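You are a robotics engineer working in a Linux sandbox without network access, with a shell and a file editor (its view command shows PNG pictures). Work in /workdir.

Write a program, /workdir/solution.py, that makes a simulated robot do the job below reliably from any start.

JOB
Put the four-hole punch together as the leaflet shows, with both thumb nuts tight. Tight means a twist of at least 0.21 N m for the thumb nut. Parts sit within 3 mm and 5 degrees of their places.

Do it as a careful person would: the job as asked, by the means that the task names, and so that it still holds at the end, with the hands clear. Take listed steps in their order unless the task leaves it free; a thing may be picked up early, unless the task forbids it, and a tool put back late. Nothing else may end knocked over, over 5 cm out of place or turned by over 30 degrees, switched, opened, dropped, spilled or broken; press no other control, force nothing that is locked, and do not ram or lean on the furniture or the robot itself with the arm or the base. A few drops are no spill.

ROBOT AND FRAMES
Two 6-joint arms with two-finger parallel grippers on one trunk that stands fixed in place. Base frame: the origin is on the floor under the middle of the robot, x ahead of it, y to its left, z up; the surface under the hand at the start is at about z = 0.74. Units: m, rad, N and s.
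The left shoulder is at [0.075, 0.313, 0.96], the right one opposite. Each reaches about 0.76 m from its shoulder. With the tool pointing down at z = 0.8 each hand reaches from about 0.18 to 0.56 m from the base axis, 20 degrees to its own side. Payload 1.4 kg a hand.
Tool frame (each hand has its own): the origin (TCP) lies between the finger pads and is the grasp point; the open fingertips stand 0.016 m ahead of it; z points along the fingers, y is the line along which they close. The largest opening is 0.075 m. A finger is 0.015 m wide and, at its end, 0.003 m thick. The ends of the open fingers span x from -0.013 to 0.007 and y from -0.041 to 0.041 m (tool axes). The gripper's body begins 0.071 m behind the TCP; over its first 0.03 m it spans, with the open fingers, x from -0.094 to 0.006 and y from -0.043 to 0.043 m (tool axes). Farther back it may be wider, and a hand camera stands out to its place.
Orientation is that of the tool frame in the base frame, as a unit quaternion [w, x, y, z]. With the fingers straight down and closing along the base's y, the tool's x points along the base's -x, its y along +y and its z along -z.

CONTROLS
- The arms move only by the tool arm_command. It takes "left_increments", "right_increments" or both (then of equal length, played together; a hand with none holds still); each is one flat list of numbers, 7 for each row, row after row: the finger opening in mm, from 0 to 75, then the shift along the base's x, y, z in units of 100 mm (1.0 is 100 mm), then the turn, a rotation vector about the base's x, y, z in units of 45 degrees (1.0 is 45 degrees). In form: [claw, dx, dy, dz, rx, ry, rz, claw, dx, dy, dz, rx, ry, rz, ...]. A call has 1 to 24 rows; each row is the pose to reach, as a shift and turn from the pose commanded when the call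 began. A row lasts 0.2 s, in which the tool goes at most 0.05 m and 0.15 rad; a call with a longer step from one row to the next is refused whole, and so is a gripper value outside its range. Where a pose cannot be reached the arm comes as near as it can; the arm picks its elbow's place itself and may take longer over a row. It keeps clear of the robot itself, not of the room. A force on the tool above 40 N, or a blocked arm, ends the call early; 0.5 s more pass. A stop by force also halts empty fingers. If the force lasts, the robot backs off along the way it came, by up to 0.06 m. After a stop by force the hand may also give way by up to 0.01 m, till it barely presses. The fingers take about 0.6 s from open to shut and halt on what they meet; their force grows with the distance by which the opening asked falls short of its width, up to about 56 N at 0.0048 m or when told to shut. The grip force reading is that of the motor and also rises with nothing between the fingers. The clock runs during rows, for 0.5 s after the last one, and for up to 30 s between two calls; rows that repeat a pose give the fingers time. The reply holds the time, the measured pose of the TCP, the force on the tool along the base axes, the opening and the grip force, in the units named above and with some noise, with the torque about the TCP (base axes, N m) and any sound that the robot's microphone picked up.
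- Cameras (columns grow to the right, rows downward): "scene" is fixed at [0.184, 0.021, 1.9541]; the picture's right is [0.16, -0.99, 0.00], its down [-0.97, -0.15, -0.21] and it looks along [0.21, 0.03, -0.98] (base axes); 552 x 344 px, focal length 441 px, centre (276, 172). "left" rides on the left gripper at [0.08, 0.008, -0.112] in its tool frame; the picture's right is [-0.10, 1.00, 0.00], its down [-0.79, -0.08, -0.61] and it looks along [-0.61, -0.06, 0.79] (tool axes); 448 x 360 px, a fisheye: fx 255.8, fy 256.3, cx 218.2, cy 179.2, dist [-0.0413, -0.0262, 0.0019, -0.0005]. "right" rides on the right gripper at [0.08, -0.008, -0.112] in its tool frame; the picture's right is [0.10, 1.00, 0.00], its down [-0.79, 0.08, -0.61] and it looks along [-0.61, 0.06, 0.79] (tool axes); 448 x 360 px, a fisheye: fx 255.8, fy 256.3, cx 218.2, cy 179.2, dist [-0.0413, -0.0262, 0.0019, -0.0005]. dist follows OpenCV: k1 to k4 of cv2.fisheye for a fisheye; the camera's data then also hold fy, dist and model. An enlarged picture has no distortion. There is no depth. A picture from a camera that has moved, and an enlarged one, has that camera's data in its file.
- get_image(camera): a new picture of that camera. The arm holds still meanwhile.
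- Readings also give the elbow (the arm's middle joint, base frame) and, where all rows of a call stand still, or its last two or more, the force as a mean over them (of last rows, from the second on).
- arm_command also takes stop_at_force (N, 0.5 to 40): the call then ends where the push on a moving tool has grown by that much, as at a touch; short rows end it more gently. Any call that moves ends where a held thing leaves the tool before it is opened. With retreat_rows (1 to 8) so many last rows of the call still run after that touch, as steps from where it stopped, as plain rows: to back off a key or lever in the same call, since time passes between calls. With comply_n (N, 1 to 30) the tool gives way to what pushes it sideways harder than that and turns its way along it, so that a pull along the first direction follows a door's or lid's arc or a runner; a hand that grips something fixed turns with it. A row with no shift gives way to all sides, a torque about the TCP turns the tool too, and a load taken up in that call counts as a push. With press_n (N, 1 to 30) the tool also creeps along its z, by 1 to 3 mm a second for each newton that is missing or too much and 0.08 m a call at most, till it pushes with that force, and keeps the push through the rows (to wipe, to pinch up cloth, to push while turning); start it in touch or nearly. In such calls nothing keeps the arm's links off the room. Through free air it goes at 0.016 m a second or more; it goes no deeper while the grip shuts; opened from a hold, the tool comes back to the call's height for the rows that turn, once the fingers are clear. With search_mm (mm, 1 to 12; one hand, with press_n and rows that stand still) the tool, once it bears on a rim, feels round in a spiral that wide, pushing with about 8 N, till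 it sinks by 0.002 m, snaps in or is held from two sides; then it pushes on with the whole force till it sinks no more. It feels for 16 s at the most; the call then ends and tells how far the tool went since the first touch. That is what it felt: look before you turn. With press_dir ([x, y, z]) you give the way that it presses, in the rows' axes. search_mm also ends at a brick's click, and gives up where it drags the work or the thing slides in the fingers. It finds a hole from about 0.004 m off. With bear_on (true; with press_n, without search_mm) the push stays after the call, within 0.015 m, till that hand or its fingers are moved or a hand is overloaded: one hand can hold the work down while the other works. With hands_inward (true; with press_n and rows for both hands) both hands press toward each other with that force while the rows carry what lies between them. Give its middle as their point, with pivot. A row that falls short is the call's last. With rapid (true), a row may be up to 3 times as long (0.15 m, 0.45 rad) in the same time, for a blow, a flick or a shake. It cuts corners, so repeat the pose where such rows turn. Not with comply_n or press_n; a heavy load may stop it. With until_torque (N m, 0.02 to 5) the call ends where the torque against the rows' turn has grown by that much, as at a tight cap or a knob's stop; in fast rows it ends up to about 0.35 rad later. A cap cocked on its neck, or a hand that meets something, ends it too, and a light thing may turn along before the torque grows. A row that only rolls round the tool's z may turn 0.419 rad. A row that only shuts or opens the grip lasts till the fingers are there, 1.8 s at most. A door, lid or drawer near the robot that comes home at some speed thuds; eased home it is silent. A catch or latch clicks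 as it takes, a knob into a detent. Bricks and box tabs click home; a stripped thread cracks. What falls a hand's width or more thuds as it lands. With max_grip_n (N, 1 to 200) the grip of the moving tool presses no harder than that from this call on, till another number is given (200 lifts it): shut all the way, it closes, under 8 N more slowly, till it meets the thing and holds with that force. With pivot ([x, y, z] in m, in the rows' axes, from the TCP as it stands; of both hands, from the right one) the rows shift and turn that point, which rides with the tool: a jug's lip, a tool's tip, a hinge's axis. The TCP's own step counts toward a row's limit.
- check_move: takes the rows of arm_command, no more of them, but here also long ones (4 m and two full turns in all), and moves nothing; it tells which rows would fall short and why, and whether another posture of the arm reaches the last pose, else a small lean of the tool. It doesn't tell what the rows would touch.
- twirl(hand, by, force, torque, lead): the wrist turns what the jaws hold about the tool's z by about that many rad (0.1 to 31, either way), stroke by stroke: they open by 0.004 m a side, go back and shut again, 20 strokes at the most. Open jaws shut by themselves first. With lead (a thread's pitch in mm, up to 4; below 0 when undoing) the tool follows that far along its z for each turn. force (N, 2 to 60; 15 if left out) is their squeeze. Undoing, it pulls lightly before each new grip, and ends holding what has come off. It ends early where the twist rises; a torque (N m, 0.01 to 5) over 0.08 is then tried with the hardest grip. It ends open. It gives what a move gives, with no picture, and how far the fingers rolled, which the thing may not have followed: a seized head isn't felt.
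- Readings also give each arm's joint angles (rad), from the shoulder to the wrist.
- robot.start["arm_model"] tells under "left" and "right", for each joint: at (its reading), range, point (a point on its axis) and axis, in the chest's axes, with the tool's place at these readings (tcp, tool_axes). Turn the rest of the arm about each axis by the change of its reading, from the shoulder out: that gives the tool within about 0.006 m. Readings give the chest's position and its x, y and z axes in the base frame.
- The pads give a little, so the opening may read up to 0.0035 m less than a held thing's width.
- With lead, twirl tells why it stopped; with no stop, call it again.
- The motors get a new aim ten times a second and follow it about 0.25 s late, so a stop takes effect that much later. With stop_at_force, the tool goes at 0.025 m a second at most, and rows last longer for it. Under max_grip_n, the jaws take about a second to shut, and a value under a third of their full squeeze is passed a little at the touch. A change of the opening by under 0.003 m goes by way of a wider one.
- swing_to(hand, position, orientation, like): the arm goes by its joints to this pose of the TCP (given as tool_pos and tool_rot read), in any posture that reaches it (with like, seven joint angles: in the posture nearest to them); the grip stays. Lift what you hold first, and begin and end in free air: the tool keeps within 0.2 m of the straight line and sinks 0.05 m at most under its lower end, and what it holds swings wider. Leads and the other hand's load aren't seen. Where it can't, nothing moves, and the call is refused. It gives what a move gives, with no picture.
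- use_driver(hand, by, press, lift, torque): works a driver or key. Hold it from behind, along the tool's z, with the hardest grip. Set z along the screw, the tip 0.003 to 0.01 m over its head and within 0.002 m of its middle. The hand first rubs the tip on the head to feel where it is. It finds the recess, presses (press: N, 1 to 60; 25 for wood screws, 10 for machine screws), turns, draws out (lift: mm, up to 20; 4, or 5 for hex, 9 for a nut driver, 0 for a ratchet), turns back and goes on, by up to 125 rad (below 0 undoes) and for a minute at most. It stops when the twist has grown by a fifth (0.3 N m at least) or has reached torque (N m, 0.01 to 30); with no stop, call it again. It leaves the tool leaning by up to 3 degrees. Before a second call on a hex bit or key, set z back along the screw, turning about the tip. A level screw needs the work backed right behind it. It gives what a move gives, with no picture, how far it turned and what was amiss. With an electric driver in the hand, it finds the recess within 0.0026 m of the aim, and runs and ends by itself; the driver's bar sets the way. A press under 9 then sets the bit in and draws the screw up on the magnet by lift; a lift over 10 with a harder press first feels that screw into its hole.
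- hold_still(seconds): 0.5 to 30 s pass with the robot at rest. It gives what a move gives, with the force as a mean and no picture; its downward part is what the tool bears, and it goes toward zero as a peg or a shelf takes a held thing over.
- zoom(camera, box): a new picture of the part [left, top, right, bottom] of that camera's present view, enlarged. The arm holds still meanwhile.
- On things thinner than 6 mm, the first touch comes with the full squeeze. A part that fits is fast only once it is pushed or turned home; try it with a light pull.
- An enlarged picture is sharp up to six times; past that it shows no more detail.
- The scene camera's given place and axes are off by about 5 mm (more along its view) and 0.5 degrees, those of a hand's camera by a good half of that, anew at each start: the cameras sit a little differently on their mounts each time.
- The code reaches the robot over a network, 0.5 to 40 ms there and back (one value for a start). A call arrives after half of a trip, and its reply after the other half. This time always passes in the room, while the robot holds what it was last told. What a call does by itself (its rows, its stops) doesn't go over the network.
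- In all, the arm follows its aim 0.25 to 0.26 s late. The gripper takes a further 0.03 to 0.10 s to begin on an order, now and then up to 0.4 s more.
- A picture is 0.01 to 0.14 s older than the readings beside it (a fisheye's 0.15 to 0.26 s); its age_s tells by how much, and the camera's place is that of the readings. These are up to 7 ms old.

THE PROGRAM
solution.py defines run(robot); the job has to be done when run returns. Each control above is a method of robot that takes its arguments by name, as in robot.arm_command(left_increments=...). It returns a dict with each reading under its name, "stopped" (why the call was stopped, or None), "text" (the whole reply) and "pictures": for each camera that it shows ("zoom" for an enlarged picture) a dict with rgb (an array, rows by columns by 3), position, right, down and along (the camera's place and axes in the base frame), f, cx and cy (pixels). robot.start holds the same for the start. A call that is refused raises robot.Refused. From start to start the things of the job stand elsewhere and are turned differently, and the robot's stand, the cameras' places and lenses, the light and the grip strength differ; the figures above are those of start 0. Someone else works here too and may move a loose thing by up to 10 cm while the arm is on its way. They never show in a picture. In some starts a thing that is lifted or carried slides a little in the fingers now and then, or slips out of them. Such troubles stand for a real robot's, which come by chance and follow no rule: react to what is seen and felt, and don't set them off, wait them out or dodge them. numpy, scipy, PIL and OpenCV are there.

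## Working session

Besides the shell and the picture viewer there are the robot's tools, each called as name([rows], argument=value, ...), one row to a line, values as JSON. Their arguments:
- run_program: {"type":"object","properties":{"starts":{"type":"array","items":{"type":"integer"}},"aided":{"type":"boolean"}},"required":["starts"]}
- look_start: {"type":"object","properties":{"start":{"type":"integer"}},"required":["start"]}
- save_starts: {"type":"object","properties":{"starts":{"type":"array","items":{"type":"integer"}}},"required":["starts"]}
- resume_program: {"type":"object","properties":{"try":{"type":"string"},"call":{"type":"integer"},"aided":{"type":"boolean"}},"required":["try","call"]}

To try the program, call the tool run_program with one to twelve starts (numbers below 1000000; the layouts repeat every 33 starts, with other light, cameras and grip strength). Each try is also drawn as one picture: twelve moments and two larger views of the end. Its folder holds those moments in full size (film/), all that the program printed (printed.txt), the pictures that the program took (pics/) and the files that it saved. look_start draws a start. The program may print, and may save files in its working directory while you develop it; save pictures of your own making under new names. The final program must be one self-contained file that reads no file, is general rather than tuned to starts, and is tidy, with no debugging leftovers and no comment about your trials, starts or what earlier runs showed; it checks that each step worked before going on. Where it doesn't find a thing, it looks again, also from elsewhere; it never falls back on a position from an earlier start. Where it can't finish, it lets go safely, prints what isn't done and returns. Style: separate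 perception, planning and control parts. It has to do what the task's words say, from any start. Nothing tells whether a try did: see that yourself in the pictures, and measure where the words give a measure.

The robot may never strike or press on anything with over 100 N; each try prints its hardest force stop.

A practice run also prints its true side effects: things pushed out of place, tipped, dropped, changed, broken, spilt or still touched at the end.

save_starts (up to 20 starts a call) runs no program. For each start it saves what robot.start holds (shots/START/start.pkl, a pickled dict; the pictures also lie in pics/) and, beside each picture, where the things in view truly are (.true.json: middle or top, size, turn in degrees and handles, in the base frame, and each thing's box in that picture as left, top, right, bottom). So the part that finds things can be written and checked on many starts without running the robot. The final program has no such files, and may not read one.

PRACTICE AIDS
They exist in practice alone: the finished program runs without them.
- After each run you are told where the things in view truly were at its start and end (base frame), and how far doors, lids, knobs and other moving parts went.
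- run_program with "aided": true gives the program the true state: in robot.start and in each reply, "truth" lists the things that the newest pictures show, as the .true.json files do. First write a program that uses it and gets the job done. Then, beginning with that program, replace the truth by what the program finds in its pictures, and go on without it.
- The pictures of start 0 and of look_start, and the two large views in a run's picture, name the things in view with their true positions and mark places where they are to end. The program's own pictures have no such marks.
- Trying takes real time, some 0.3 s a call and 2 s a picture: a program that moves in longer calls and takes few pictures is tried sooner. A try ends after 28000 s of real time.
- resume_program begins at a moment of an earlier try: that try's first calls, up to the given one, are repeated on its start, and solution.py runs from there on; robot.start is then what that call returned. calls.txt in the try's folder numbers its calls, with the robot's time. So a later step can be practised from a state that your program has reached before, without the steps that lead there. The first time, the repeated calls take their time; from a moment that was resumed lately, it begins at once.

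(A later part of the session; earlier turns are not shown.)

```bash
cd /workdir; cat src/e_vclose.py src/h_scene.py
```

```text
from e_scene import *  #DBG


# =============================================================================
# Perception: close looks
# =============================================================================

def with_new_axis(thing, fitted):
    """The pose of a small part moved onto a fitted one, without spinning it about its axis."""
    axis, fitted = thing.place[:3, 2], Thing(thing.kind, fitted)
    flipped = thing.kind.reversible and axis @ fitted.place[:3, 2] < 0
    rotation = rotation_onto(axis, (-1 if flipped else 1) * fitted.place[:3, 2])
    return shift(fitted.bulk) @ pose(rotation) @ shift(-thing.bulk) @ thing.place


def close_guesses(views, thing, others):
    """Guesses at a loose small part in close views: as it was thought to lie, and then in all ways."""
    inspection = Inspection(views, others, [thing.corners[:, 2].min() - MM])
    guess = inspection.with_axis(thing.kind, thing.place[:3, 2], thing.bulk)
    if guess:
        yield inspection.polish(guess, 0.15 if abs(thing.place[2, 2]) < 0.99 else 0.01)
    guesses = inspection.ranked(thing.bulk, [thing.kind])
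    if guesses and guesses[0].plausible and np.linalg.norm(guesses[0].thing.bulk - thing.bulk) > 5 * MM:
        guesses = inspection.ranked(guesses[0].thing.bulk, [thing.kind])
    yield from guesses


def spring_near(view, spring, others):
    """Fit a spring by its wire near a pose; one that nearly lies or stands is taken to do so."""
    axis, steps = spring.place[:3, 2], np.arange(-14, 15) * 0.5 * MM
    flat = unit(axis * [1, 1, 0]) if abs(axis[2]) < 0.2 else np.sign(axis[2]) * UP if abs(axis[2]) > 0.995 else axis
    place = shift(spring.bulk) @ pose(rotation_onto(axis, flat)) @ shift(-spring.bulk) @ spring.place
    lean = 0.05 if flat is axis else 0.01
    return locate_coil([view], place, [lean, lean, 0.1, 0.001, 0.001, 0.0003], grid(steps, steps, [0]), others)


def part_near(view, part, others):
    """Fit a small part in a view, near a pose."""
    if part.kind is SPRING:
        return spring_near(view, part, others)
    lean = 0.01 if abs(part.place[2, 2]) > 0.995 else 0.05
    return locate([view], part.shape, part.place, [lean, lean, 0.01, 0.003, 0.003, 0.001], 3 * MM, others)


def small_part_closely(views, thing, others):
    """The pose of a loose small part, as the last of some close views shows it; None if it isn't there."""
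    for some in (views, views[-1:]):
        fits, spring = [], thing.kind is SPRING
        for guess in close_guesses(some, thing, others):
            if spring or guess.plausible:
                fit = part_near(views[-1], guess.thing, others)
                fits.append((fit.share + (0 if spring else 0.1 * guess.evidence / CLEAR_EVIDENCE[thing.kind]), fit))
                log('  close', len(some), 't%.0f %.0f c%.2f e%.2f fit %.2f' % (np.degrees(guess.thing.tilt), guess.evidence, guess.colour, guess.edges, fit.share))  #DBG
                if fit.share > (0.8 if spring else 0.72) and (spring or guess.clear):
                    break
        _, fit = max(fits + [(0, part_near(views[-1], thing, others))] * spring, key=lambda pair: pair[0], default=(0, None))
        if fit and fit.share > 0.54:
            return with_new_axis(thing, fit.place)
    return None


def bar_closely(views, thing, others):
    """The pose of a loose bar, followed from view to view; None if it isn't there."""
    place, lean = thing.place, 0.01 if thing.tilt < 0.02 else 0.04
    for view, reach in zip(views, (10 * MM, 3 * MM)):
        fit = locate([view], thing.shape, place, [lean, lean, 0.03, reach, reach, 0.003], reach, others, 3 * reach)
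        log(' bar %.2f %.0f' % (fit.share, fit.length * 1e3), twist_between(place, fit.place) * 1e3)  #DBG
        if fit.share < 0.55:
            return None
        place = fit.place
    return place


def spring_in_hand(views, held):
    """Fit a held spring; its turns mislead as to its distance, so it is only moved across the line of sight."""
    ray = unit(held.bulk - views[0].eye)
    nearer = np.r_[np.cross(held.bulk - held.place[:3, 3], ray), ray] / (0.2 * MM)
    shifts = 0.5 * MM * grid(np.arange(-10, 11), np.arange(-2, 3)) @ [unit(np.cross([0, 1, 0], ray)), [0, 1, 0]]
    best = None
    for swing in (0, 0.15, -0.15, 0.3, -0.3, 0.45, -0.45):
        prior = np.diag(1 / np.square([0.005, 0.05 if swing else 0.006, 0.005, 0.003, 0.001, 0.003]))
        place = shift(held.bulk) @ pose(about(1, swing)) @ shift(-held.bulk) @ held.place
        fit = locate_coil(views, place, prior + np.outer(nearer, nearer), shifts)
        best = fit if best is None or fit.share > best.share + 0.08 else best
        if best.share > 0.75:
            break
    return best


def pose_in_hand(shot, held):
    """Fit a held part, expected at a pose in the tool frame; it may have slid and swung between the pads."""
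    hand = Gripper.finger_pieces(shot.opening + 2 * MM) + Gripper.BODY.pieces[:1]
    views = [View(picture, shot.model.mount, hand=hand) for picture in shot.pictures]
    if held.kind is SPRING:
        fit = spring_in_hand(views, held); show('held', views, [Thing(held.kind, fit.place)], '%.2f' % fit.share); return fit  #DBG
        return spring_in_hand(views, held)
    fit = locate(views, held.shape, held.place, [0.01, 0.05, 0.02, 0.003, 0.001, 0.003], 4 * MM, level=False)
    if fit.share < 0.75:
        slides = np.arange(-6, 7) * 2 * MM
        swings = np.arange(-6, 7) * (0.09 if held.kind.small else 0.025)
        twists = grid([0], swings, [0], slides, [0], slides)
        centred = shift(held.bulk) @ pose(turn(twists[:, :3]), twists[:, 3:]) @ shift(-held.bulk) @ held.place
        scores = edge_scores(views, held.shape, held.place, twist_between(held.place, centred), 2 * MM)
        scores *= 1 - 0.1 * np.square(twists / np.abs(twists).max(0).clip(MM)).sum(1)
        fits = [refine(views, held.shape, place, [0.01, 0.15, 0.02, 0.004, 0.001, 0.004], 2 * MM)
                for place in centred[np.argsort(-scores)[:8]]]
        best = max(fits, key=lambda other: other.share)
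        log(' in hand wide %.2f -> %.2f' % (fit.share, best.share), twist_between(held.place, best.place) * 1e3)  #DBG
        fit = best if best.share > fit.share + 0.1 else fit
    show('held', views, [Thing(held.kind, fit.place)], '%.2f' % fit.share)  #DBG
    return fit


def main_axis(thing):
    """The two ends of a bar, or of a small part's axis."""
    half = [0, 0, thing.shape.height / 2] if thing.kind.small else [STUDS[1] * MM, 0, 0]
    return carry(thing.place, thing.shape.middle + np.outer([-1, 1], half))


def sits_like(part, seated):
    """Whether a part lies as it does on its seat, as nearly as pictures can tell."""
    misses = main_axis(part) - main_axis(seated)
    lean = angle_between(part.place[:3, 2], seated.place[:3, 2])
    return np.abs(misses[:, 2]).max() < 2.7 * MM and np.linalg.norm(misses.mean(0)[:2]) < 3 * MM and lean < 0.12


def on_or_off_seat(views, seated, others, heights):
    """Fit a part that should lie on its seat, but may lean, or stand beside it or at one of some heights over it."""
    shape, seat = seated.shape, seated.place
    spread = [0.1, 0.1, 0.02] + [0.004] * 3
    if seated.kind is SPRING:
        steps = np.arange(-4, 5) * 0.5 * MM
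        fit = locate_coil(views, seat, [0.03, 0.03, 0.1] + [0.002] * 3, grid(steps, steps, [0]), others)
        if fit.share > 0.62 and sits_like(Thing(SPRING, fit.place), seated):
            return fit
    fit = refine(views, shape, seat, spread, 2 * MM, others)
    if fit.share > 0.72 and sits_like(Thing(seated.kind, fit.place), seated):
        return fit
    if seated.kind.small:
        leans = [np.zeros(3)] + [tilt * about(2, yaw)[:, 0] for tilt in (0.2, 0.45) for yaw in np.arange(8) * np.pi / 4]
        shifts = grid([0], [0], [0], *[np.arange(-5, 6) * 2 * MM] * 2, heights)
        trials = [(seat @ pose(turn(lean)), shifts) for lean in leans]
    else:
        first, second, across = grid(heights, heights, np.arange(-3, 4) * 2 * MM).T
        twists = np.outer((first - second) / np.ptp(STUDS) / MM, np.eye(6)[1])
        twists[:, 4], twists[:, 5] = across, (first + second) / 2
        trials = [(seat @ pose(about(0, roll)), twists) for roll in (0, -0.15, 0.15)]
    starts = []
    for place, twists in trials:
        scores = edge_scores(views, shape, place, twists, 2 * MM, others)
        starts += [(scores[index], twisted(place, twists[index])) for index in np.argsort(-scores)[:2]]
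    starts.sort(key=lambda start: -start[0])
    other = max((refine(views, shape, place, spread, 2 * MM, others) for _, place in starts[:8]),
                key=lambda other: other.share)
    log(' seat wide %.2f -> %.2f' % (fit.share, other.share), twist_between(seat, fit.place) * 1e3, twist_between(seat, other.place) * 1e3)  #DBG
    return other if other.share > fit.share + 0.06 else fit
from g_arm import *  #DBG


# =============================================================================
# The job: what lies where
# =============================================================================

class Unfinished(Exception):
    """The job can't be carried on."""


class Scene:
    """Keeps track of the things on the table by looking at them with the hands' cameras."""

    # Bearing, radius, height, yaw and pitch of the poses from which an arm surveys its half of the table.
    VIEWPOINTS = ((0.9, 0.24, 0.9, -1.2, 0.2), (0.7, 0.24, 0.94, -0.6, 0.1), (0.5, 0.4, 0.94, -1.2, -0.1),
                  (0.5, 0.48, 0.9, -1.2, 0.3), (0.3, 0.52, 0.94, -0.6, 0.5), (0.3, 0.48, 0.94, 1.2, 0.5),
                  (0.3, 0.36, 0.94, 0.9, 0.1), (-0.2, 0.36, 0.9, 1.2, 0.2), (-0.2, 0.52, 0.94, 0.3, 0.5),
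                  (-0.2, 0.44, 0.94, -1.2, 0.1), (-0.5, 0.48, 0.94, -0.9, 0.4), (-0.8, 0.32, 0.98, 0.9, -0.1))
    TILES = ((30, 30, 230, 230), (206, 30, 406, 230))
    MOST_SEARCHES = 3

    def __init__(self, arms):
        self.arms = arms
        self.things = [Thing(TRUNK, on_table(0, 0, 0))]
        self.bare = None
        self.vacated = []
        self.remarks = []
        self.rounds = dict.fromkeys(arms, 0)
        self.searches_in_vain = 0

    def all(self, *kinds):
        return [thing for thing in self.things if thing.kind in kinds]

    def besides(self, *things):
        return [thing for thing in self.things if thing not in things]

    @property
    def base(self):
        return self.all(BASE)[0]

    @property
    def punch(self):
        return [self.base] + [thing for thing in self.things if thing.seated]

    def doubts(self, thing):
        """How often a part has been missed at a thing's place."""
        return sum(np.linalg.norm((point - thing.middle)[:2]) < 12 * MM for point in self.vacated)

    def chances(self):
        """How likely a part is at each place: on the table top and a little more, and less where one was missed."""
        chart = Chart(2 * MM)
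        chances = np.float32(cv2.dilate(np.uint8(self.bare), chart.disc(10 * MM)))
        for point in self.vacated:
            chances *= 1 - 0.55 * cv2.circle(0 * chances, chart.pixels(point).astype(int).tolist(), 7, 1, -1)
        return chances * (chances > 0.05)

    def first_shots(self, arm):
        """Survey an arm's half of the table, and find its camera's mount and its wrist's offsets."""
        shots, mounted = [], False
        for viewpoint in self.VIEWPOINTS:
            arm.swing(arm.pose_at(*viewpoint))
            if not mounted:
                arm.set_grip(55 * MM)
                arm.pause()
                mounted = fit_mount(arm.look(arm.tool[:3, 3], 90 * MM))
                arm.set_grip(OPEN)
            arm.pause()
            shots.append(arm.shoot(self.TILES))
        arm.swing(arm.rest)
        arm.model.table = table_colour(views_of(shots))
        align_wrist(arm.model, shots)
        return shots

    def survey(self):
        """Find everything, and the arms' errors with it."""
        for arm in self.arms:
            arm.swing(arm.rest)
        shots = [shot for arm in self.arms for shot in self.first_shots(arm)]
        models = [arm.model for arm in self.arms]
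        self.things += find_coloured_bars(models, shots, self.things)
        if not self.all(BASE):
            raise Unfinished("the base isn't seen")
        self.bare = bare_table(shots)
        self.things += filter(None, [find_leaflet(shots, self.things)])
        self.things += filter(None, [find_bar(shots, GUIDE, self.things, self.bare, heights=[0])])
        calibrate(models, sight(shots, self.all(*BARS), 6 * MM))
        self.things += find_racks(shots, self.things)
        self.things += find_small_parts(shots, self.things, self.missing(), self.chances())
        for t in self.things: log('thing', t.kind.name, t.middle * 1e3, 'yaw %.0f tilt %.0f' % (np.degrees(yaw_of(t.place)), np.degrees(t.tilt)))  #DBG
        for a in self.arms: log('errors', a.model.errors * 1e3)  #DBG

    def clear_for(self, model):
        """Take the other arm out of the way of the one with this model, and return the latter."""
        arm, other = self.arms if self.arms[0].model is model else self.arms[::-1]
        other.park(Relief(self.things))
        return arm

    def look_round(self, arm):
        """Survey an arm's half of the table again, each time from somewhat other poses."""
        shots, relief = [], Relief(self.things)
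        self.rounds[arm] += 1
        change = np.outer([np.sin(2.2 * (self.rounds[arm] - 1)), 0], [0.12, 0, 0, 0.5, 0])
        self.clear_for(arm.model)
        arm.travel(arm.pose_at(*self.VIEWPOINTS[0]), relief, grip=OPEN)
        for viewpoint in self.VIEWPOINTS:
            tools = np.array([arm.pose_at(*varied) for varied in viewpoint + change])
            fine = (strain(arm.model, tools) < 4) & (relief.room(arm.model, tools, OPEN) >= 10 * MM)
            arm.swing(tools[0 if fine[0] else 1])
            arm.pause()
            shots.append(arm.shoot(self.TILES))
        return shots

    def missing(self):
        """How many of each kind of part are not accounted for."""
        counts = {kind: kind.count - len(self.all(kind)) for kind in BARS + SMALL_PARTS}
        return {kind: count for kind, count in counts.items() if count}

    def arms_nearest(self, thing):
        return sorted(self.arms, key=lambda arm: -arm.outward * thing.middle[1])

    def search(self, kind, gone):
        """Forget the parts that have gone, and look for all that are missing until those of a kind turn up."""
        gone, shots = [thing for thing in gone if thing in self.things], []
        self.vacated += [thing.middle for thing in gone]
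        kinds = {kind} | {thing.kind for thing in gone}
        if self.searches_in_vain >= self.MOST_SEARCHES:
            raise Unfinished(f"a {kind.name} isn't found")
        self.searches_in_vain += 1
        for arm in self.arms_nearest((gone or [self.base])[0]):
            shots += self.look_round(arm)
            self.things = self.besides(*gone)
            known = list(self.things)
            keep('search', shots, things=[(t.kind.name, t.place, t.seated) for t in self.things]); DBG['n'] += 1; before = list(self.things)  #DBG
            for bar in BARS:
                if bar in self.missing():
                    hints = [thing.place for thing in gone if thing.kind is bar]
                    self.things += filter(None, [find_bar(shots, bar, self.things, self.bare, hints=hints)])
            self.things += find_small_parts(shots, self.things, self.missing(), self.chances())
            for t in self.besides(*before): log('found', t.kind.name, t.middle * 1e3, 'tilt %.0f' % np.degrees(t.tilt), truth_near(t))  #DBG
            if self.besides(*known):
                self.searches_in_vain = 0
            if not kinds & set(self.missing()):
                return

    def move_punch(self, place):
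        motion = on_table(*place[:2, 3], yaw_of(place)) @ inverse(self.base.place)
        for thing in self.punch:
            thing.place = motion @ thing.place

    def find_punch(self):
        """Look where the punch stands now."""
        punch, shots = self.punch, []
        for arm in self.arms_nearest(self.base):
            shots += self.look_round(arm)
            keep('punch', shots, things=[(t.kind.name, t.place, t.seated) for t in self.things]); DBG['n'] += 1  #DBG
            place = find_punch(shots, punch, self.besides(*punch), self.bare)
            if place is not None:
                self.move_punch(place)
                return
```

```bash
cd /workdir; cat src/e_scene.py
```

```text
from d_calib import *  #DBG


# =============================================================================
# Perception: finding the things on the table
# =============================================================================

# The spread of a pose that is known to lie flat at its height.
LEVEL = np.array([1e-4, 1e-4, 0.05, 0.01, 0.01, 1e-5])


class Chart:
    """A grid over the table, seen from above: rows run along x, columns along y."""

    CORNER, SIZE = np.array([0.10, -0.80]), np.array([0.76, 1.60])

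    def __init__(self, cell):
        self.cell = cell
        self.shape = tuple(np.round(self.SIZE / cell).astype(int))

    def point(self, index):
        """The x and y of a cell given by its flat index."""
        return self.CORNER + np.stack(np.unravel_index(index, self.shape), -1) * self.cell

    def pixels(self, points):
        return ((np.asarray(points)[..., :2] - self.CORNER) / self.cell)[..., ::-1]

    def disc(self, radius):
        steps = np.arange(-int(radius / self.cell), int(radius / self.cell) + 1) * self.cell
        return (np.hypot(*np.meshgrid(steps, steps)) <= radius).astype(np.uint8)

    def votes(self, sheets, height):
        """How many pictures show each material in each cell of the level plane at that height."""
        plane = np.array([[0, self.cell, self.CORNER[0]], [self.cell, 0, self.CORNER[1]],
                          [0, 0, TABLE + height], [0, 0, 1]])
        one_vote = np.eye(8, dtype=np.uint8).view(np.uint64)[:, 0]
        total = np.zeros(self.shape, np.uint64)
        for sheet in sheets:
            warp = sheet.lens @ inverse(sheet.shot.tool @ sheet.shot.model.mount)[:3] @ plane
            total += one_vote[cv2.warpPerspective(sheet.materials, warp, self.shape[::-1],
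                                                  flags=cv2.WARP_INVERSE_MAP | cv2.INTER_NEAREST)]
        return total.view(np.uint8).reshape(self.shape + (8,)).astype(np.float32)

    def shares(self, sheets, height, doubt=0.01):
        """The share of the pictures that show each material, less where there are few."""
        votes = self.votes(sheets, height)
        return votes / (votes[..., BARE:].sum(2, keepdims=True) + doubt)

    def match(self, share, box, yaws, within=True):
        """The level pose, within a mask, at which a rectangle is best filled by a share and best stands out."""
        steps = np.arange(-0.21, 0.2101, self.cell)
        best = (-np.inf, None)
        near_robot = int((0.2 - self.CORNER[0]) / self.cell)
        for yaw in yaws:
            local = grid(steps, steps) @ about(2, yaw)[:2, :2]
            outside = (np.abs(local - box[:2].mean(1)) - np.diff(box[:2])[:, 0] / 2).max(1)
            inner, rim = outside < 0, (outside >= 0) & (outside < 14 * MM)
            kernel = np.float32(inner / inner.sum() - 0.7 * rim / rim.sum()).reshape(len(steps), -1)
            response = cv2.filter2D(share, -1, kernel, borderType=cv2.BORDER_REPLICATE) * within
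            response[:near_robot] = 0
            if response.max() > best[0]:
                best = (response.max(), on_table(*self.point(response.argmax()), yaw))
        return best


class Relief:
    """The height of all things over the table, widened by each of a few clearances."""

    CLEARANCES = np.array([0, 2, 4, 6, 10, 14, 20]) * MM

    def __init__(self, things):
        self.chart = Chart(2 * MM)
        heights = np.full(self.chart.shape, TABLE, np.float32)
        pieces = [(piece[:, 2].max() + (3 * MM if thing.kind.small and not thing.seated else 0), piece)
                  for thing in things for piece in thing.pieces]
        for top, piece in sorted(pieces, key=lambda pair: pair[0]):
            paint_hull(heights, self.chart.pixels(piece), float(top))
        self.layers = np.array([cv2.dilate(heights, self.chart.disc(c + 1e-6)).ravel() for c in self.CLEARANCES])

    def depths(self, poses, points):
        """For each layer and pose, how far the deepest of the points lies under the relief."""
        x, y, z = np.moveaxis(np.float32(poses[:, :3, :3]) @ np.float32(points.T) + np.float32(poses[:, :3, 3:]), 1, 0)
        rows, columns = (np.clip((values - low) / self.chart.cell + 0.5, 0, size - 1).astype(np.int32)
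                         for values, low, size in zip((x, y), self.chart.CORNER, self.chart.shape))
        cells = rows * self.chart.shape[1] + columns
        return np.array([(layer[cells] - z).max(1) for layer in self.layers])

    def room(self, model, tools, opening):
        """The clearance around the hand at each tool pose; below zero where it would touch."""
        fingers = self.depths(tools, Gripper.finger_skin(opening)) < -1.2 * MM
        body = self.depths(tools, Gripper.body_skin(model.mount)) < -4 * MM
        return np.r_[-MM, self.CLEARANCES][(fingers[:-2] & body[2:]).sum(0)]

    def blocks_view(self, model, tools, height):
        """Whether something hides the grasp point of each tool pose from the camera, raised by a height."""
        eyes = raised(tools @ model.mount, height)[:, :3, 3]
        parts = np.linspace(0.15, 1, 12)[:, None, None]
        points = (parts * eyes + (1 - parts) * tools[:, :3, 3]).reshape(-1, 3)
        return (self.depths(shift(points), np.zeros((1, 3)))[2] > 0).reshape(len(parts), -1).any(0)


@dataclass
class Sheet:
    """The materials in one picture, less those that known things account for."""

    shot: Shot
    lens: np.ndarray
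    materials: np.ndarray


def sheets_of(shots, known=()):
    return [Sheet(shot, np.array([[view.focal, 0, view.centre[0]], [0, view.focal, view.centre[1]], [0, 0, 1]]),
                  view.unexplained(known)) for shot in shots for view in shot.views()]


def align_wrist(model, shots):
    """Find the wrist's offsets roughly: those at which the pictures agree best on the coloured things."""
    chart, sheets = Chart(7 * MM), sheets_of(shots)

    def agreement(offsets):
        model.errors = model.USUAL.copy()
        model.errors[3:6] = offsets
        model.errors[9:12] -= model.miss_in_middle(model.errors)
        votes = chart.votes(sheets, 12 * MM)
        coloured = votes[..., BLUE:STEEL]
        return (coloured * (coloured - 1)).sum() / (1 + ((votes[..., BARE:].sum(2) - 1) * coloured.sum(2)).sum())

    best = np.zeros(3)
    for joint, step, count in ((0, 0.03, 7), (1, 0.02, 5), (2, 0.02, 5), (0, 0.012, 3), (1, 0.01, 2), (2, 0.01, 2)):
        best = max(best + np.outer(np.arange(-count, count + 1) * step, np.eye(3)[joint]), key=agreement)
    agreement(best)


def spot_large(shots, kind, known, materials=(), heights=(0,), table=None, count=1):
    """Rough places for a bar or a rack by its colour, the likeliest first.

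    It may show other materials too, lie at one of several heights, and have to lie on a mask of the table.
    """
    chart, box, sheets = Chart(6 * MM), kind.shape.boxes[0], sheets_of(shots, known)
    within = True if table is None else cv2.erode(cv2.resize(np.uint8(table), chart.shape[::-1]), chart.disc(13 * MM))
    shares = [chart.shares(sheets, height + 0.7 * box[2, 1], 0.3)[..., [kind.materials[0], *materials]].sum(2)
              for height in heights]
    alike = [thing for thing in known if thing.kind.materials[0] == kind.materials[0]]
    for _ in range(count):
        for share, thing in itertools.product(shares, alike):
            paint_hull(share, chart.pixels(thing.pieces[0]), 0)
        score, place = max((chart.match(share, box, np.radians(np.arange(-90, 90, 3)), within) for share in shares),
                           key=lambda match: match[0])
        log('spot', kind.name, '%.2f' % score, place[:2, 3] * 1e3, '%.0f' % np.degrees(yaw_of(place)))  #DBG
        if score < 0.3:
            return
        alike.append(Thing(kind, place))
        yield Thing(kind, place)


def end_for_end(thing):
    """The pose of a bar turned round within its own outline."""
    middle = shift(thing.shape.middle)
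    return thing.place @ middle @ pose(about(2, np.pi)) @ inverse(middle)


def sight(shots, things, reach, swing=0.0):
    """Find bars and racks by their edges in each shot that shows enough of them."""
    sightings = []
    for shot in shots:
        for thing in things:
            views = [view.crop(thing.bounds, reach + 0.2 * swing) for view in shot.views() if view.takes_in(thing)]
            others = [other for other in things if other is not thing]
            if sum(Trace.of(view, thing.shape, thing.place, others).lengths.sum() for view in views) > 350:
                fit = locate(views, thing.shape, thing.place, [0.02] * 3 + [reach] * 3, reach, others, swing)
                if fit.share > 0.45:
                    sightings.append(Sighting.of(shot.model, shot.posture, thing, views[0].camera, fit))
    return sightings


def best_reading(shots, choices, others=()):
    """Of several things that fill one outline, the one whose holes the pictures show."""
    scores = np.zeros(len(choices))
    nudges = grid([0], [0], [0], *[[-1.5 * MM, 0, 1.5 * MM]] * 2, [0])
    for view in views_of(shots):
        view = view.crop(choices[0].bounds, 5 * MM)
        for index, thing in enumerate(choices):
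            holes = Shape(rims=thing.shape.rims / MM)
            length = Trace.of(view, holes, thing.place, others).lengths.sum()
            if length > 20:
                scores[index] += length * (edge_scores([view], holes, thing.place, nudges, MM, others).max() - 0.3)
    log('reading', [t.kind.name for t in choices], scores)  #DBG
    return choices[scores.argmax()]


def right_way_round(shots, thing, kinds, others):
    ways = [Thing(kind, place) for kind in kinds for place in (thing.place, end_for_end(thing))]
    return best_reading(shots, ways, others)


def find_coloured_bars(models, shots, known):
    """Find the three bars that stand out by their colour, and calibrate the arms by them."""
    bars = []
    for kind in (BASE, BED, HANDLE):
        bars += spot_large(shots, kind, known + bars)
    calibrate(models, sight(shots, bars, 18 * MM, 0.04))
    for bar in bars:
        if not bar.kind.reversible:
            bar.place = right_way_round(shots, bar, [bar.kind], [other for other in bars if other is not bar]).place
    calibrate(models, sight(shots, bars, 5 * MM))
    return bars


def resting(thing, others):
    """The pose in which a thing, let fall straight down, lies lowest on the table and the others."""
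    middle = thing.middle
    level = shift(middle) @ pose(rotation_onto(thing.place[:3, 2], UP)) @ shift(-middle) @ thing.place
    leans = np.zeros((1, 3)) if thing.kind.small else grid(np.arange(-3, 4) * 0.1, np.arange(-30, 31) * 0.01, [0])
    places = shift(middle) @ pose(turn(leans @ level[:3, :3].T)) @ shift(-middle) @ level
    depths = Relief(others).depths(places, thing.shape.skin)[1]
    best = (depths + 10 * MM * np.abs(leans[:, 0])).argmin()
    return raised(places[best], depths[best])


def find_bar(shots, kind, known, table, heights=np.arange(4) * 20 * MM, hints=()):
    """Find one bar, which may lie on other things or near one of some hinted poses; None if it isn't seen."""
    spread, fits = [0.1, 0.05, 0.05, 0.01, 0.01, 0.005], []
    for place in hints:
        views = best_views(shots, carry(place, kind.shape.middle), 0.22, 6)
        fits.append(locate(views, kind.shape, place, spread, 10 * MM, known, level=False))
    for bar in spot_large(shots, kind, known, heights=heights, table=table, count=4):
        views = best_views(shots, bar.middle, 0.22, 6)
        flat = locate(views, bar.shape, bar.place, LEVEL, 12 * MM, known, 0.04)
        if np.mean([other.contains(carry(flat.place, bar.shape.skin), 0) for other in known], 1).max() < 0.1:
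            fits.append(replace(flat, share=flat.share + 0.05))
        for reach in (12 * MM, 5 * MM) if len(heights) > 1 else ():
            fits.append(locate(views, bar.shape, resting(bar, known), spread, reach, known, 3 * reach, reach > 5 * MM))
            bar.place = fits[-1].place
        if any(fit.share > 0.6 for fit in fits):
            break
    fit = max(fits, key=lambda fit: fit.share, default=None)
    if fit: log('bar fits', ['%.2f' % f.share for f in fits], fit.place[:3, 3] * 1e3); show('bar', best_views(shots, fit.place[:3, 3], 0.22, 3), [Thing(kind, fit.place)])  #DBG
    if fit is None or fit.share < 0.35:
        return None
    bar = Thing(kind, fit.place)
    return bar if kind.reversible else right_way_round(shots, bar, [kind], known)


def find_punch(shots, parts, others, table):
    """The pose of the base, first of the parts, with the rest of them on it; None if it isn't seen."""
    punch = as_one(parts)
    materials = [part.kind.materials[0] for part in parts[1:] if not part.kind.small]
    seen = next(spot_large(shots, BASE, others, materials, table=table), None)
    views = best_views(shots, (seen or parts[0]).middle, 0.25, 6)
    places = [punch.place] + ([] if seen is None else [seen.place, end_for_end(seen)])
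    fits = [locate(views, punch.shape, place, LEVEL, 15 * MM, others, 0.04) for place in places]
    fit = max(fits, key=lambda fit: fit.share)
    log('punch fits', ['%.2f' % f.share for f in fits], twist_between(punch.place, fit.place) * 1e3)  #DBG
    return fit.place if fit.share > 0.3 else None


def find_racks(shots, known):
    racks = []
    while len(racks) < 2 and (rack := next(spot_large(shots, DIE_RACK, known + racks), None)):
        views = best_views(shots, rack.middle, 0.15, 6)
        rack.place = refine(views, Shape([PLATE]), rack.place, LEVEL, 6 * MM, known).place
        racks.append(right_way_round(shots, rack, (DIE_RACK, PIN_RACK), known))
    return racks


def find_leaflet(shots, known):
    """Find the leaflet by the red bars in its lowest row of pictures, then by its lines."""
    chart = Chart(6 * MM)
    share = np.ascontiguousarray(chart.shares(sheets_of(shots, known), 47 * MM, 0.5)[..., RED])
    score, place = chart.match(share, np.array([[16, 38], [-177, 85]]) * MM, np.radians(np.arange(-30, 31, 3)))
    views = best_views(shots, carry(place, [0.04, 0, 0.07]), 0.35, 5, known)
    fit = locate(views, LEAFLET.shape, place @ LEAFLET_LEAN, LEVEL, 70 * MM, known, 0.15)
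    log('leaflet %.2f %.2f' % (score, fit.share), place[:2, 3] * 1e3, fit.place[:2, 3] * 1e3, '%.0f' % np.degrees(yaw_of(fit.place)))  #DBG
    return Thing(LEAFLET, fit.place) if fit.share > 0.35 else None


def bare_table(shots):
    """A mask, on the finest chart, of where the table top is."""
    chart = Chart(8 * MM)
    bare = np.uint8(chart.shares(sheets_of(shots), 0, 0.5)[..., BARE] > 0.6)
    _, labels, sizes, _ = cv2.connectedComponentsWithStats(cv2.morphologyEx(bare, cv2.MORPH_OPEN, chart.disc(16 * MM)))
    top = np.zeros(Chart(2 * MM).shape, np.uint8)
    paint_hull(top, 4 * np.argwhere(labels == 1 + sizes[1:, cv2.CC_STAT_AREA].argmax())[:, ::-1], 1)
    return top > 0


def best_views(shots, point, radius, count, others=()):
    """The views that show a point in the most detail, cropped to a radius around it."""
    around = point + grid(*[[-8 * MM, 8 * MM]] * 2, [0])
    ranked = []
    for view in views_of(shots):
        if view.local(point)[2] > 0.05 and view.shows(view.project(around)).all():
            hidden = np.zeros(len(around), bool)
            for other in others:
                if np.linalg.norm(other.middle - point) < 0.25:
                    hidden |= other.hides(around, view.eye)
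            size = np.linalg.norm(point - view.eye) / view.focal
            ranked.append((size * (1 + 2 * hidden.mean()), len(ranked), view))
    return [view.crop([point], radius) for _, _, view in sorted(ranked)[:count]]


# -- small parts ----------------------------------------------------------------

# How much each material at a pixel speaks for a piece of a small part; bright steel mirrors what is near.
LOOKS_MIRROR = np.array([0, 0, 0, -0.1, -0.1, -0.05, 0.6, 0])
LOOKS_STEEL = np.array([0, -0.1, 0, -0.5, -0.5, -0.3, 1, 0.1])
LOOKS_BLACK = np.array([0, -0.8, 0.4, -1, -1, -1, 0.4, 1])
LOOKS_BRASS = np.array([0, -1, -1, 1, -1, -0.3, -0.7, -0.3])
LOOKS_WIRE = np.array([0, -0.3, -0.5, 1, -0.5, 0, -0.3, 0])
LOOKS = {DIE: (LOOKS_MIRROR, LOOKS_STEEL), COLLAR: (LOOKS_BLACK,), NUT: (LOOKS_BRASS, LOOKS_BRASS),
         SPRING: (LOOKS_WIRE,), PIN: (LOOKS_MIRROR, LOOKS_BLACK)}
SUNK_IN_SEAT = {DIE: 7 * MM, SPRING: 3 * MM, PIN: 14 * MM}
CLEAR_EVIDENCE = {DIE: 220, COLLAR: 450, NUT: 700, SPRING: 250, PIN: 200}


def tipped_axes(kind):
    """Directions in which the axis of a small part can point when it leans or lies."""
    tilts = {PIN: (30, 45, 58, 70, 82, 110), DIE: (22, 50, 90, 110, 150), NUT: (20, 42, 90, 138, 160)}.get(kind, (22, 50, 90))
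    axes = []
    for tilt in np.radians(tilts):
        count = round((36 if kind is PIN else 14) * np.sin(tilt))
        axes += [about(2, yaw) @ about(1, tilt) @ UP for yaw in np.arange(count) * 2 * np.pi / count]
    return axes


@dataclass
class Guess:
    """A small part that may rest on a floor, the evidence for it, and by how many pixels each view disagrees."""

    thing: Thing
    floor: float
    evidence: float
    colour: float
    edges: float
    nudges: list

    @property
    def plausible(self):
        evidence, edges = (58, 0.14) if self.thing.kind is SPRING else (85, 0.3)
        return self.clear or (self.evidence > evidence and self.edges > edges and self.colour > 0.19)

    @property
    def clear(self):
        return self.evidence > CLEAR_EVIDENCE[self.thing.kind] and self.edges > 0.5


class Inspection:
    """Weighs what a few views show at one spot against the known kinds of small part."""

    STEP = 1.2 * MM
    OFFSETS = grid(*[np.arange(-8, 9)] * 2)

    def __init__(self, views, others, floors=()):
        self.views, self.floors = views, list(floors)
        self.others = [other for other in others if any(view.takes_in(other) for view in views)]
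        self.materials = [view.unexplained(self.others) for view in views]

    def maps(self, view, materials, thing):
        """For each offset across a view: the area of fitting colour and the length of fitting edge.

        Beside each stands the most that it could be; all are in millimetres.
        """
        size = view.pixel_size(thing.middle)
        step, pieces = self.STEP / size, thing.pieces
        corner = view.project(thing.middle) - 32 * step
        canvas = np.zeros((65, 65), np.uint8)
        for index in np.argsort([-np.linalg.norm(piece.mean(0) - view.eye) for piece in pieces]):
            paint_hull(canvas, (view.project(pieces[index]) - corner) / step, int(index) + 1)
        rows, columns = np.nonzero(cv2.erode(canvas, np.ones((2, 2), np.uint8)))
        looks = np.array(LOOKS[thing.kind])[canvas[rows, columns] - 1] * (self.STEP / MM) ** 2
        moves = self.OFFSETS[:, None] * step
        pixels = np.float32(corner + (np.c_[columns, rows] - 0.5) * step) + np.float32(moves)
        seen = cv2.remap(materials, pixels, None, cv2.INTER_NEAREST, borderValue=HIDDEN)
        trace = Trace.of(view, thing.shape, thing.place, self.others).thinned(120)
        edges = trace.support(trace.pixels + moves, self.STEP) if len(trace.points) else 0 * moves[:, 0, 0]
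        return np.stack(np.broadcast_arrays(looks[np.arange(len(rows)), seen].sum(1), looks.max(1).sum(),
                                            edges * size / MM, trace.lengths.sum() * size / MM), -1)

    def weigh(self, thing, floor, shifts):
        """The best of some shifts for a thing; each view may be off by a little."""
        weight = 1.0 if thing.kind is SPRING else 4.0
        lowest = thing.corners[:, 2].min() + shifts[:, 2] - floor
        total = -1500 * np.maximum(lowest, 0) - 50000 * np.maximum(-lowest - 1.5 * MM, 0)
        choices = []
        for view, materials in zip(self.views, self.materials):
            maps = self.maps(view, materials, thing)
            step = self.STEP / view.pixel_size(thing.middle)
            moves = (view.project(thing.middle + shifts) - view.project(thing.middle)) / step
            nudges = self.OFFSETS - moves[:, None]
            scores = maps @ [1, 0, weight, -0.33 * weight] - 12 * np.square(nudges).sum(2)
            total += scores.max(1) / len(self.views)
            choices.append((maps[scores.argmax(1)], nudges[np.arange(len(shifts)), scores.argmax(1)] * step))
        best = total.argmax()
        colour, area, edges, length = sum(maps[best] for maps, _ in choices) + 1e-9
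        return Guess(Thing(thing.kind, shift(shifts[best]) @ thing.place), floor, total[best], colour / area,
                     edges / length, [nudges[best] for _, nudges in choices])

    def polish(self, guess, tilt):
        """Fit a guess to the edges; the tilt is how freely its axis may turn."""
        thing = guess.thing
        views = [view.nudged(nudge) for view, nudge in zip(self.views, guess.nudges)]
        fit = refine(views, thing.shape, thing.place, [tilt] * 3 + [0.002, 0.002, 0.001], 1.5 * MM, self.others)
        return self.weigh(Thing(thing.kind, fit.place), guess.floor, np.zeros((1, 3)))

    def with_axis(self, kind, axis, point):
        """The best guess for a part that rests with its bulk near a point; None if that is too high or low."""
        bottom, top = kind.shape.cylinders[-1, 2:4]
        place = pose(rotation_onto(UP, axis), point) @ shift([0, 0, -(bottom + top) / 2])
        floors = [floor for other in self.others for floor in other.floors_under(point, SUNK_IN_SEAT.get(kind))]
        steps, guesses = np.arange(-3, 4) * 2 * MM, []
        for floor in [TABLE] + [floor for floor in floors + self.floors if floor > TABLE + 8 * MM]:
            clear = carry(place, kind.shape.corners)[:, 2].min() - floor
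            if (abs(axis[2]) > 0.99 and floor == TABLE) or -10 * MM < clear < 15 * MM:
                guesses.append(self.weigh(Thing(kind, raised(place, -clear)), floor,
                                          grid(steps, steps, np.arange(3) * 2.5 * MM)))
        guesses = [guess for guess in guesses if not any(other.fills(guess.thing.bulk) for other in self.others)]
        return max(guesses, key=lambda guess: guess.evidence, default=None)

    def propped(self, thing):
        """Whether a part that leans has something to lean on."""
        if abs(thing.place[2, 2]) < 0.35:
            return True
        return any(other.contains(thing.corners, 4 * MM).any() for other in self.others)

    def ranked(self, point, kinds):
        """Guesses at a small part near a point, the likeliest first."""
        standing = [self.with_axis(kind, axis, point) for kind in kinds
                    for axis in ([UP] if kind.reversible else [UP, -UP])]
        guesses = [self.polish(guess, 0.01) for guess in standing if guess]
        best = max(guesses, key=lambda guess: guess.evidence, default=None)
        if best and best.edges > 0.15 and best.evidence > -20 and not best.clear:
            tipped = [self.with_axis(kind, axis, point) for kind in kinds for axis in tipped_axes(kind)]
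            for guess in sorted(filter(None, tipped), key=lambda guess: -guess.evidence)[:6]:
                guess = self.polish(self.polish(guess, 0.15), 0.15)
                guess.evidence -= 15 if self.propped(guess.thing) else 150
                guesses.append(guess)
        return sorted(guesses, key=lambda guess: -guess.evidence)


def blobs(shots, known):
    """Points where the pictures agree on a small patch that nothing known accounts for.

    Each comes with its clearness and the kinds of part that have its colour, the clearest first.
    """
    chart, sheets, found = Chart(3 * MM), sheets_of(shots, known), []
    heights = np.array([6, 12, 17, 23, 31, 43, 50, 61]) * MM
    palettes = ((STEEL, (DIE, COLLAR)), (BLACK, (COLLAR, PIN, DIE)), (YELLOW, (NUT, SPRING)))
    core, ring = chart.disc(6.5 * MM), chart.disc(27 * MM) - np.pad(chart.disc(18 * MM), 3)
    kernel = np.float32(np.pad(core, 7) / core.sum() - 1.6 * ring / ring.sum())
    layers = [chart.shares(sheets, height, 1.0) for height in heights]
    for material, kinds in palettes:
        stack = np.array([cv2.filter2D(layer[..., material], -1, kernel) for layer in layers])
        response = stack.max(0)
        for index in np.flatnonzero((response > 0.2) & (response == cv2.dilate(response, chart.disc(12 * MM)))):
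            height = heights[stack.reshape(len(heights), -1)[:, index].argmax()]
            found.append((response.flat[index], np.r_[chart.point(index), TABLE + height], kinds))
    return sorted(found, key=lambda blob: -blob[0])


def find_small_parts(shots, known, wanted, chances):
    """The small parts that the shots show besides the known things; wanted counts them by kind.

    The chances, on the finest chart, tell how likely a part is at each place.
    """
    found, open_kinds, misses = [], dict(wanted), 0
    solid = [thing for thing in known if thing.kind not in (DIE_RACK, PIN_RACK)]
    for clearness, point, kinds in blobs(shots, known):
        kinds, parts = [kind for kind in kinds if open_kinds.get(kind)], [thing for _, thing in found]
        column, row = Chart(2 * MM).pixels(point).astype(int)
        chance = chances[row, column]
        if not (kinds and chance) or any(part.contains(point[None], 5 * MM)[0] for part in parts) or any(
                thing.contains(point[None], 0)[0] for thing in solid):
            continue
        views = best_views(shots, point, 55 * MM, 4, known + parts)
        guesses = Inspection(views, known + parts).ranked(point, kinds) if len(views) > 1 else []
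        guess = guesses[0] if guesses and guesses[0].plausible else None
        if len(views) > 1: log('blob %.2f' % clearness, (point - TABLE * UP) * 1e3, len(views), 'OK' if guess else '--', ' | '.join('%s t%.0f %.0f c%.2f e%.2f' % (g.thing.kind.name, np.degrees(g.thing.tilt), g.evidence, g.colour, g.edges) for g in guesses[:3]))  #DBG
        if guess:
            found.append((guess.evidence * clearness * chance, guess.thing))
            open_kinds[guess.thing.kind] -= guess.evidence * chance > 0.6 * CLEAR_EVIDENCE[guess.thing.kind]
        misses += guess is None
        if misses > 40:
            break
    found.sort(key=lambda pair: -pair[0])
    return [thing for kind, count in wanted.items() for thing in [part for _, part in found if part.kind is kind][:count]]
```

```bash
cd /workdir; sed -n 95,197p src/a_geometry.py; sed -n 1,75p src/d_calib.py
```

```text
def yaw_of(matrix):
    return np.arctan2(matrix[..., 1, 0], matrix[..., 0, 0])


def tool_rotation(yaw, pitch):
    """Fingers down and closing level; with a pitch their tips point toward the yaw."""
    return about(2, yaw) @ about(1, -np.asarray(pitch, float)) @ FINGERS_DOWN


def unit(vector):
    return vector / (np.linalg.norm(vector, axis=-1, keepdims=True) + 1e-12)


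def rotation_onto(start, end):
    """The least rotation that takes one unit vector to another."""
    axis = np.cross(start, end)
    sine = np.linalg.norm(axis, axis=-1, keepdims=True)
    axis = np.where(sine > 1e-9, unit(axis), [1.0, 0.0, 0.0])
    return turn(axis * np.arctan2(sine, np.sum(start * end, -1, keepdims=True)))


def angle_between(a, b):
    return np.arccos(np.clip(np.sum(unit(a) * unit(b), -1), -1, 1))


def wrap(angle):
    return (angle + np.pi) % (2 * np.pi) - np.pi


def grid(*axes):
    """All combinations of the values, one in each row."""
    return np.stack(np.meshgrid(*axes, indexing="ij"), -1).reshape(-1, len(axes))


class Kinematics:
    """Closed-form kinematics of one arm.

    A posture is (azimuth, shoulder, elbow, wrist pitch, wrist swing, roll), the
    same for both arms, with the elbow at zero when it is straight.
    """

    JOINTS = [0, 1, 3, 4, 5, 6]
    # An arm that is straighter than this shakes.
    LEAST_ELBOW = 0.32

    def __init__(self, model, chest):
        at, limits, points, axes = (np.array(model[key], float)[self.JOINTS]
                                    for key in ("at", "range", "point", "axis"))
        tool_axes = np.array(model["tool_axes"], float).T
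        outward = unit(np.cross(axes[1], UP))
        links = np.diff(points, axis=0) @ np.array([outward, UP]).T
        self.shoulder = np.r_[points[0, :2], points[1, 2]] + chest
        self.offset = links[0, 0]
        self.upper, self.fore = np.linalg.norm(links[1:3], axis=1)
        self.bend = at[1] + at[2] - np.arctan2(*links[2])
        pitch = at[1:4].sum()
        self.drop = links[3] @ [np.sin(pitch), np.cos(pitch)]
        wrist = points[3] + self.drop * (np.sin(pitch) * outward + np.cos(pitch) * UP)
        self.tool = tool_axes.T @ (np.array(model["tcp"]) - wrist)
        self.signs = np.sign([axes[0, 2], 1, 1, 1, axes[4] @ outward, -axes[5] @ tool_axes[:, 2]])
        self.zeros = np.array([0, 0, self.bend, 0, np.pi / 2, 0])
        self.low, self.high = np.sort((limits.T - self.zeros) * self.signs, axis=0)

    def readings(self, posture):
        """The seven joint angles as the robot counts them."""
        return np.insert(posture * self.signs + self.zeros, 2, 0.0)

    def allowed(self, posture):
        """The nearest posture that keeps the joints off their ends and the elbow bent."""
        short = np.maximum(self.LEAST_ELBOW - posture[..., 2:3], 0)
        return (posture + short * [0, -0.49, 1, -0.51, 0, 0]).clip(self.low + 0.005, self.high - 0.005)

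    def forward(self, posture):
        azimuth, lean, elbow, wrist, swing, roll = np.moveaxis(posture, -1, 0)
        pitch = lean + elbow + self.bend + wrist
        links = ((self.upper, lean), (self.fore, lean + elbow), (self.drop, pitch))
        out = self.offset + sum(length * np.sin(angle) for length, angle in links)
        up = sum(length * np.cos(angle) for length, angle in links)
        rotation = (about(2, azimuth) @ about(1, pitch - np.pi) @ about(0, swing)
                    @ about(2, roll) @ FINGERS_DOWN)
        centre = self.shoulder + np.stack([out * np.cos(azimuth), out * np.sin(azimuth), up], -1)
        return pose(rotation, centre + rotation @ self.tool)

    def jacobian(self, posture):
        """The tool's turn and shift for each radian of each joint, one joint in each row."""
        posture = posture[..., None, :]
        return twist_between(self.forward(posture), self.forward(posture + 1e-5 * np.eye(6))) / 1e-5

    def backward(self, tool):
        """The posture for a tool pose; beyond reach its elbow is straight."""
        x, y, z = np.moveaxis(tool[..., :3, 3] - tool[..., :3, :3] @ self.tool - self.shoulder, -1, 0)
        azimuth = np.arctan2(y, x)
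        hand = about(2, -azimuth) @ tool[..., :3, :3] @ FINGERS_DOWN
        pitch = np.pi + np.arctan2(hand[..., 0, 2], hand[..., 2, 2])
        swing = np.arcsin(np.clip(-hand[..., 1, 2], -1, 1))
        roll = np.arctan2(hand[..., 1, 0], hand[..., 1, 1])
        out = np.hypot(x, y) - self.offset - self.drop * np.sin(pitch)
        up = z - self.drop * np.cos(pitch)
        cosine = (out ** 2 + up ** 2 - self.upper ** 2 - self.fore ** 2) / (2 * self.upper * self.fore)
        elbow = np.arccos(np.clip(cosine, -1, 1))
        lean = np.arctan2(out, up) - np.arctan2(self.fore * np.sin(elbow),
                                                self.upper + self.fore * np.cos(elbow))
        return np.stack([azimuth, lean, elbow, pitch - lean - elbow - self.bend, swing, roll], -1)
from c_vision import *  #DBG


# =============================================================================
# Perception: where the hands truly are
# =============================================================================

class ArmModel:
    """Maps the tool pose that an arm reads to the true one, and back.

    The errors are six joint offsets, the sag of the three pitch joints with reach,
    a shift of the whole arm, and a small twist of the tool.  The mount is the pose
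    of the hand's camera in the tool frame, table the table's colour in its pictures, and
    failures the tool poses at which something went wrong.
    """

    USUAL = np.r_[[0] * 6, 0.024, 0.012, 0.012, [0] * 9]
    SPREAD = np.r_[0.008, 0.012, 0.012, 0.07, 0.035, 0.045, [0.012] * 3, [0.03] * 3, [0.006] * 3, [0.0015] * 3]

    def __init__(self, kinematics, mount):
        self.kinematics = kinematics
        self.mount = mount
        self.errors = self.USUAL.copy()
        self.table = None
        self.failures = []

    def miss_in_middle(self, errors):
        """How far off the position reads in the middle of the arm's range, where it is nearly true."""
        middle = pose(FINGERS_DOWN, [0.42, 0.6 * self.kinematics.shoulder[1], 0.85])
        return self.from_posture(self.kinematics.backward(middle), errors)[..., :3, 3] - middle[:3, 3]

    def _offsets(self, posture, errors):
        pitch = posture[..., 1:4].sum(-1) + self.kinematics.bend
        wrist = 0.15 * np.sin(pitch)
        elbow = wrist + self.kinematics.fore * np.sin(posture[..., 1] + posture[..., 2])
        shoulder = elbow + self.kinematics.upper * np.sin(posture[..., 1])
        levers = np.stack([0 * wrist, shoulder - 0.45, elbow - 0.3, wrist - 0.04, 0 * wrist, 0 * wrist], -1)
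        return errors[..., :6] + levers * errors[..., 5:11]

    @staticmethod
    def _tool_twist(errors):
        return pose(turn(errors[..., 12:15]), errors[..., 15:18])

    def from_posture(self, posture, errors=None):
        errors = self.errors if errors is None else errors
        tool = self.kinematics.forward(posture + self._offsets(posture, errors))
        return shift(errors[..., 9:12]) @ tool @ self._tool_twist(errors)

    def true(self, read):
        return self.from_posture(self.kinematics.backward(read))

    def posture(self, true):
        """The posture to command for a true tool pose."""
        bent = self.kinematics.backward(shift(-self.errors[9:12]) @ true @ inverse(self._tool_twist(self.errors)))
        return bent - self._offsets(bent - self.errors[:6], self.errors)


@dataclass
class Shot:
    """Enlarged pictures taken by a hand's camera in one posture."""

    model: ArmModel
    posture: np.ndarray
    opening: float
    pictures: list

    @property
    def tool(self):
        return self.model.from_posture(self.posture)

    @cached_property
    def _views(self):
        hand = Gripper.finger_pieces(self.opening) + Gripper.BODY.pieces[:1]
        return [View(picture, self.model.mount, hand=hand) for picture in self.pictures]
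```

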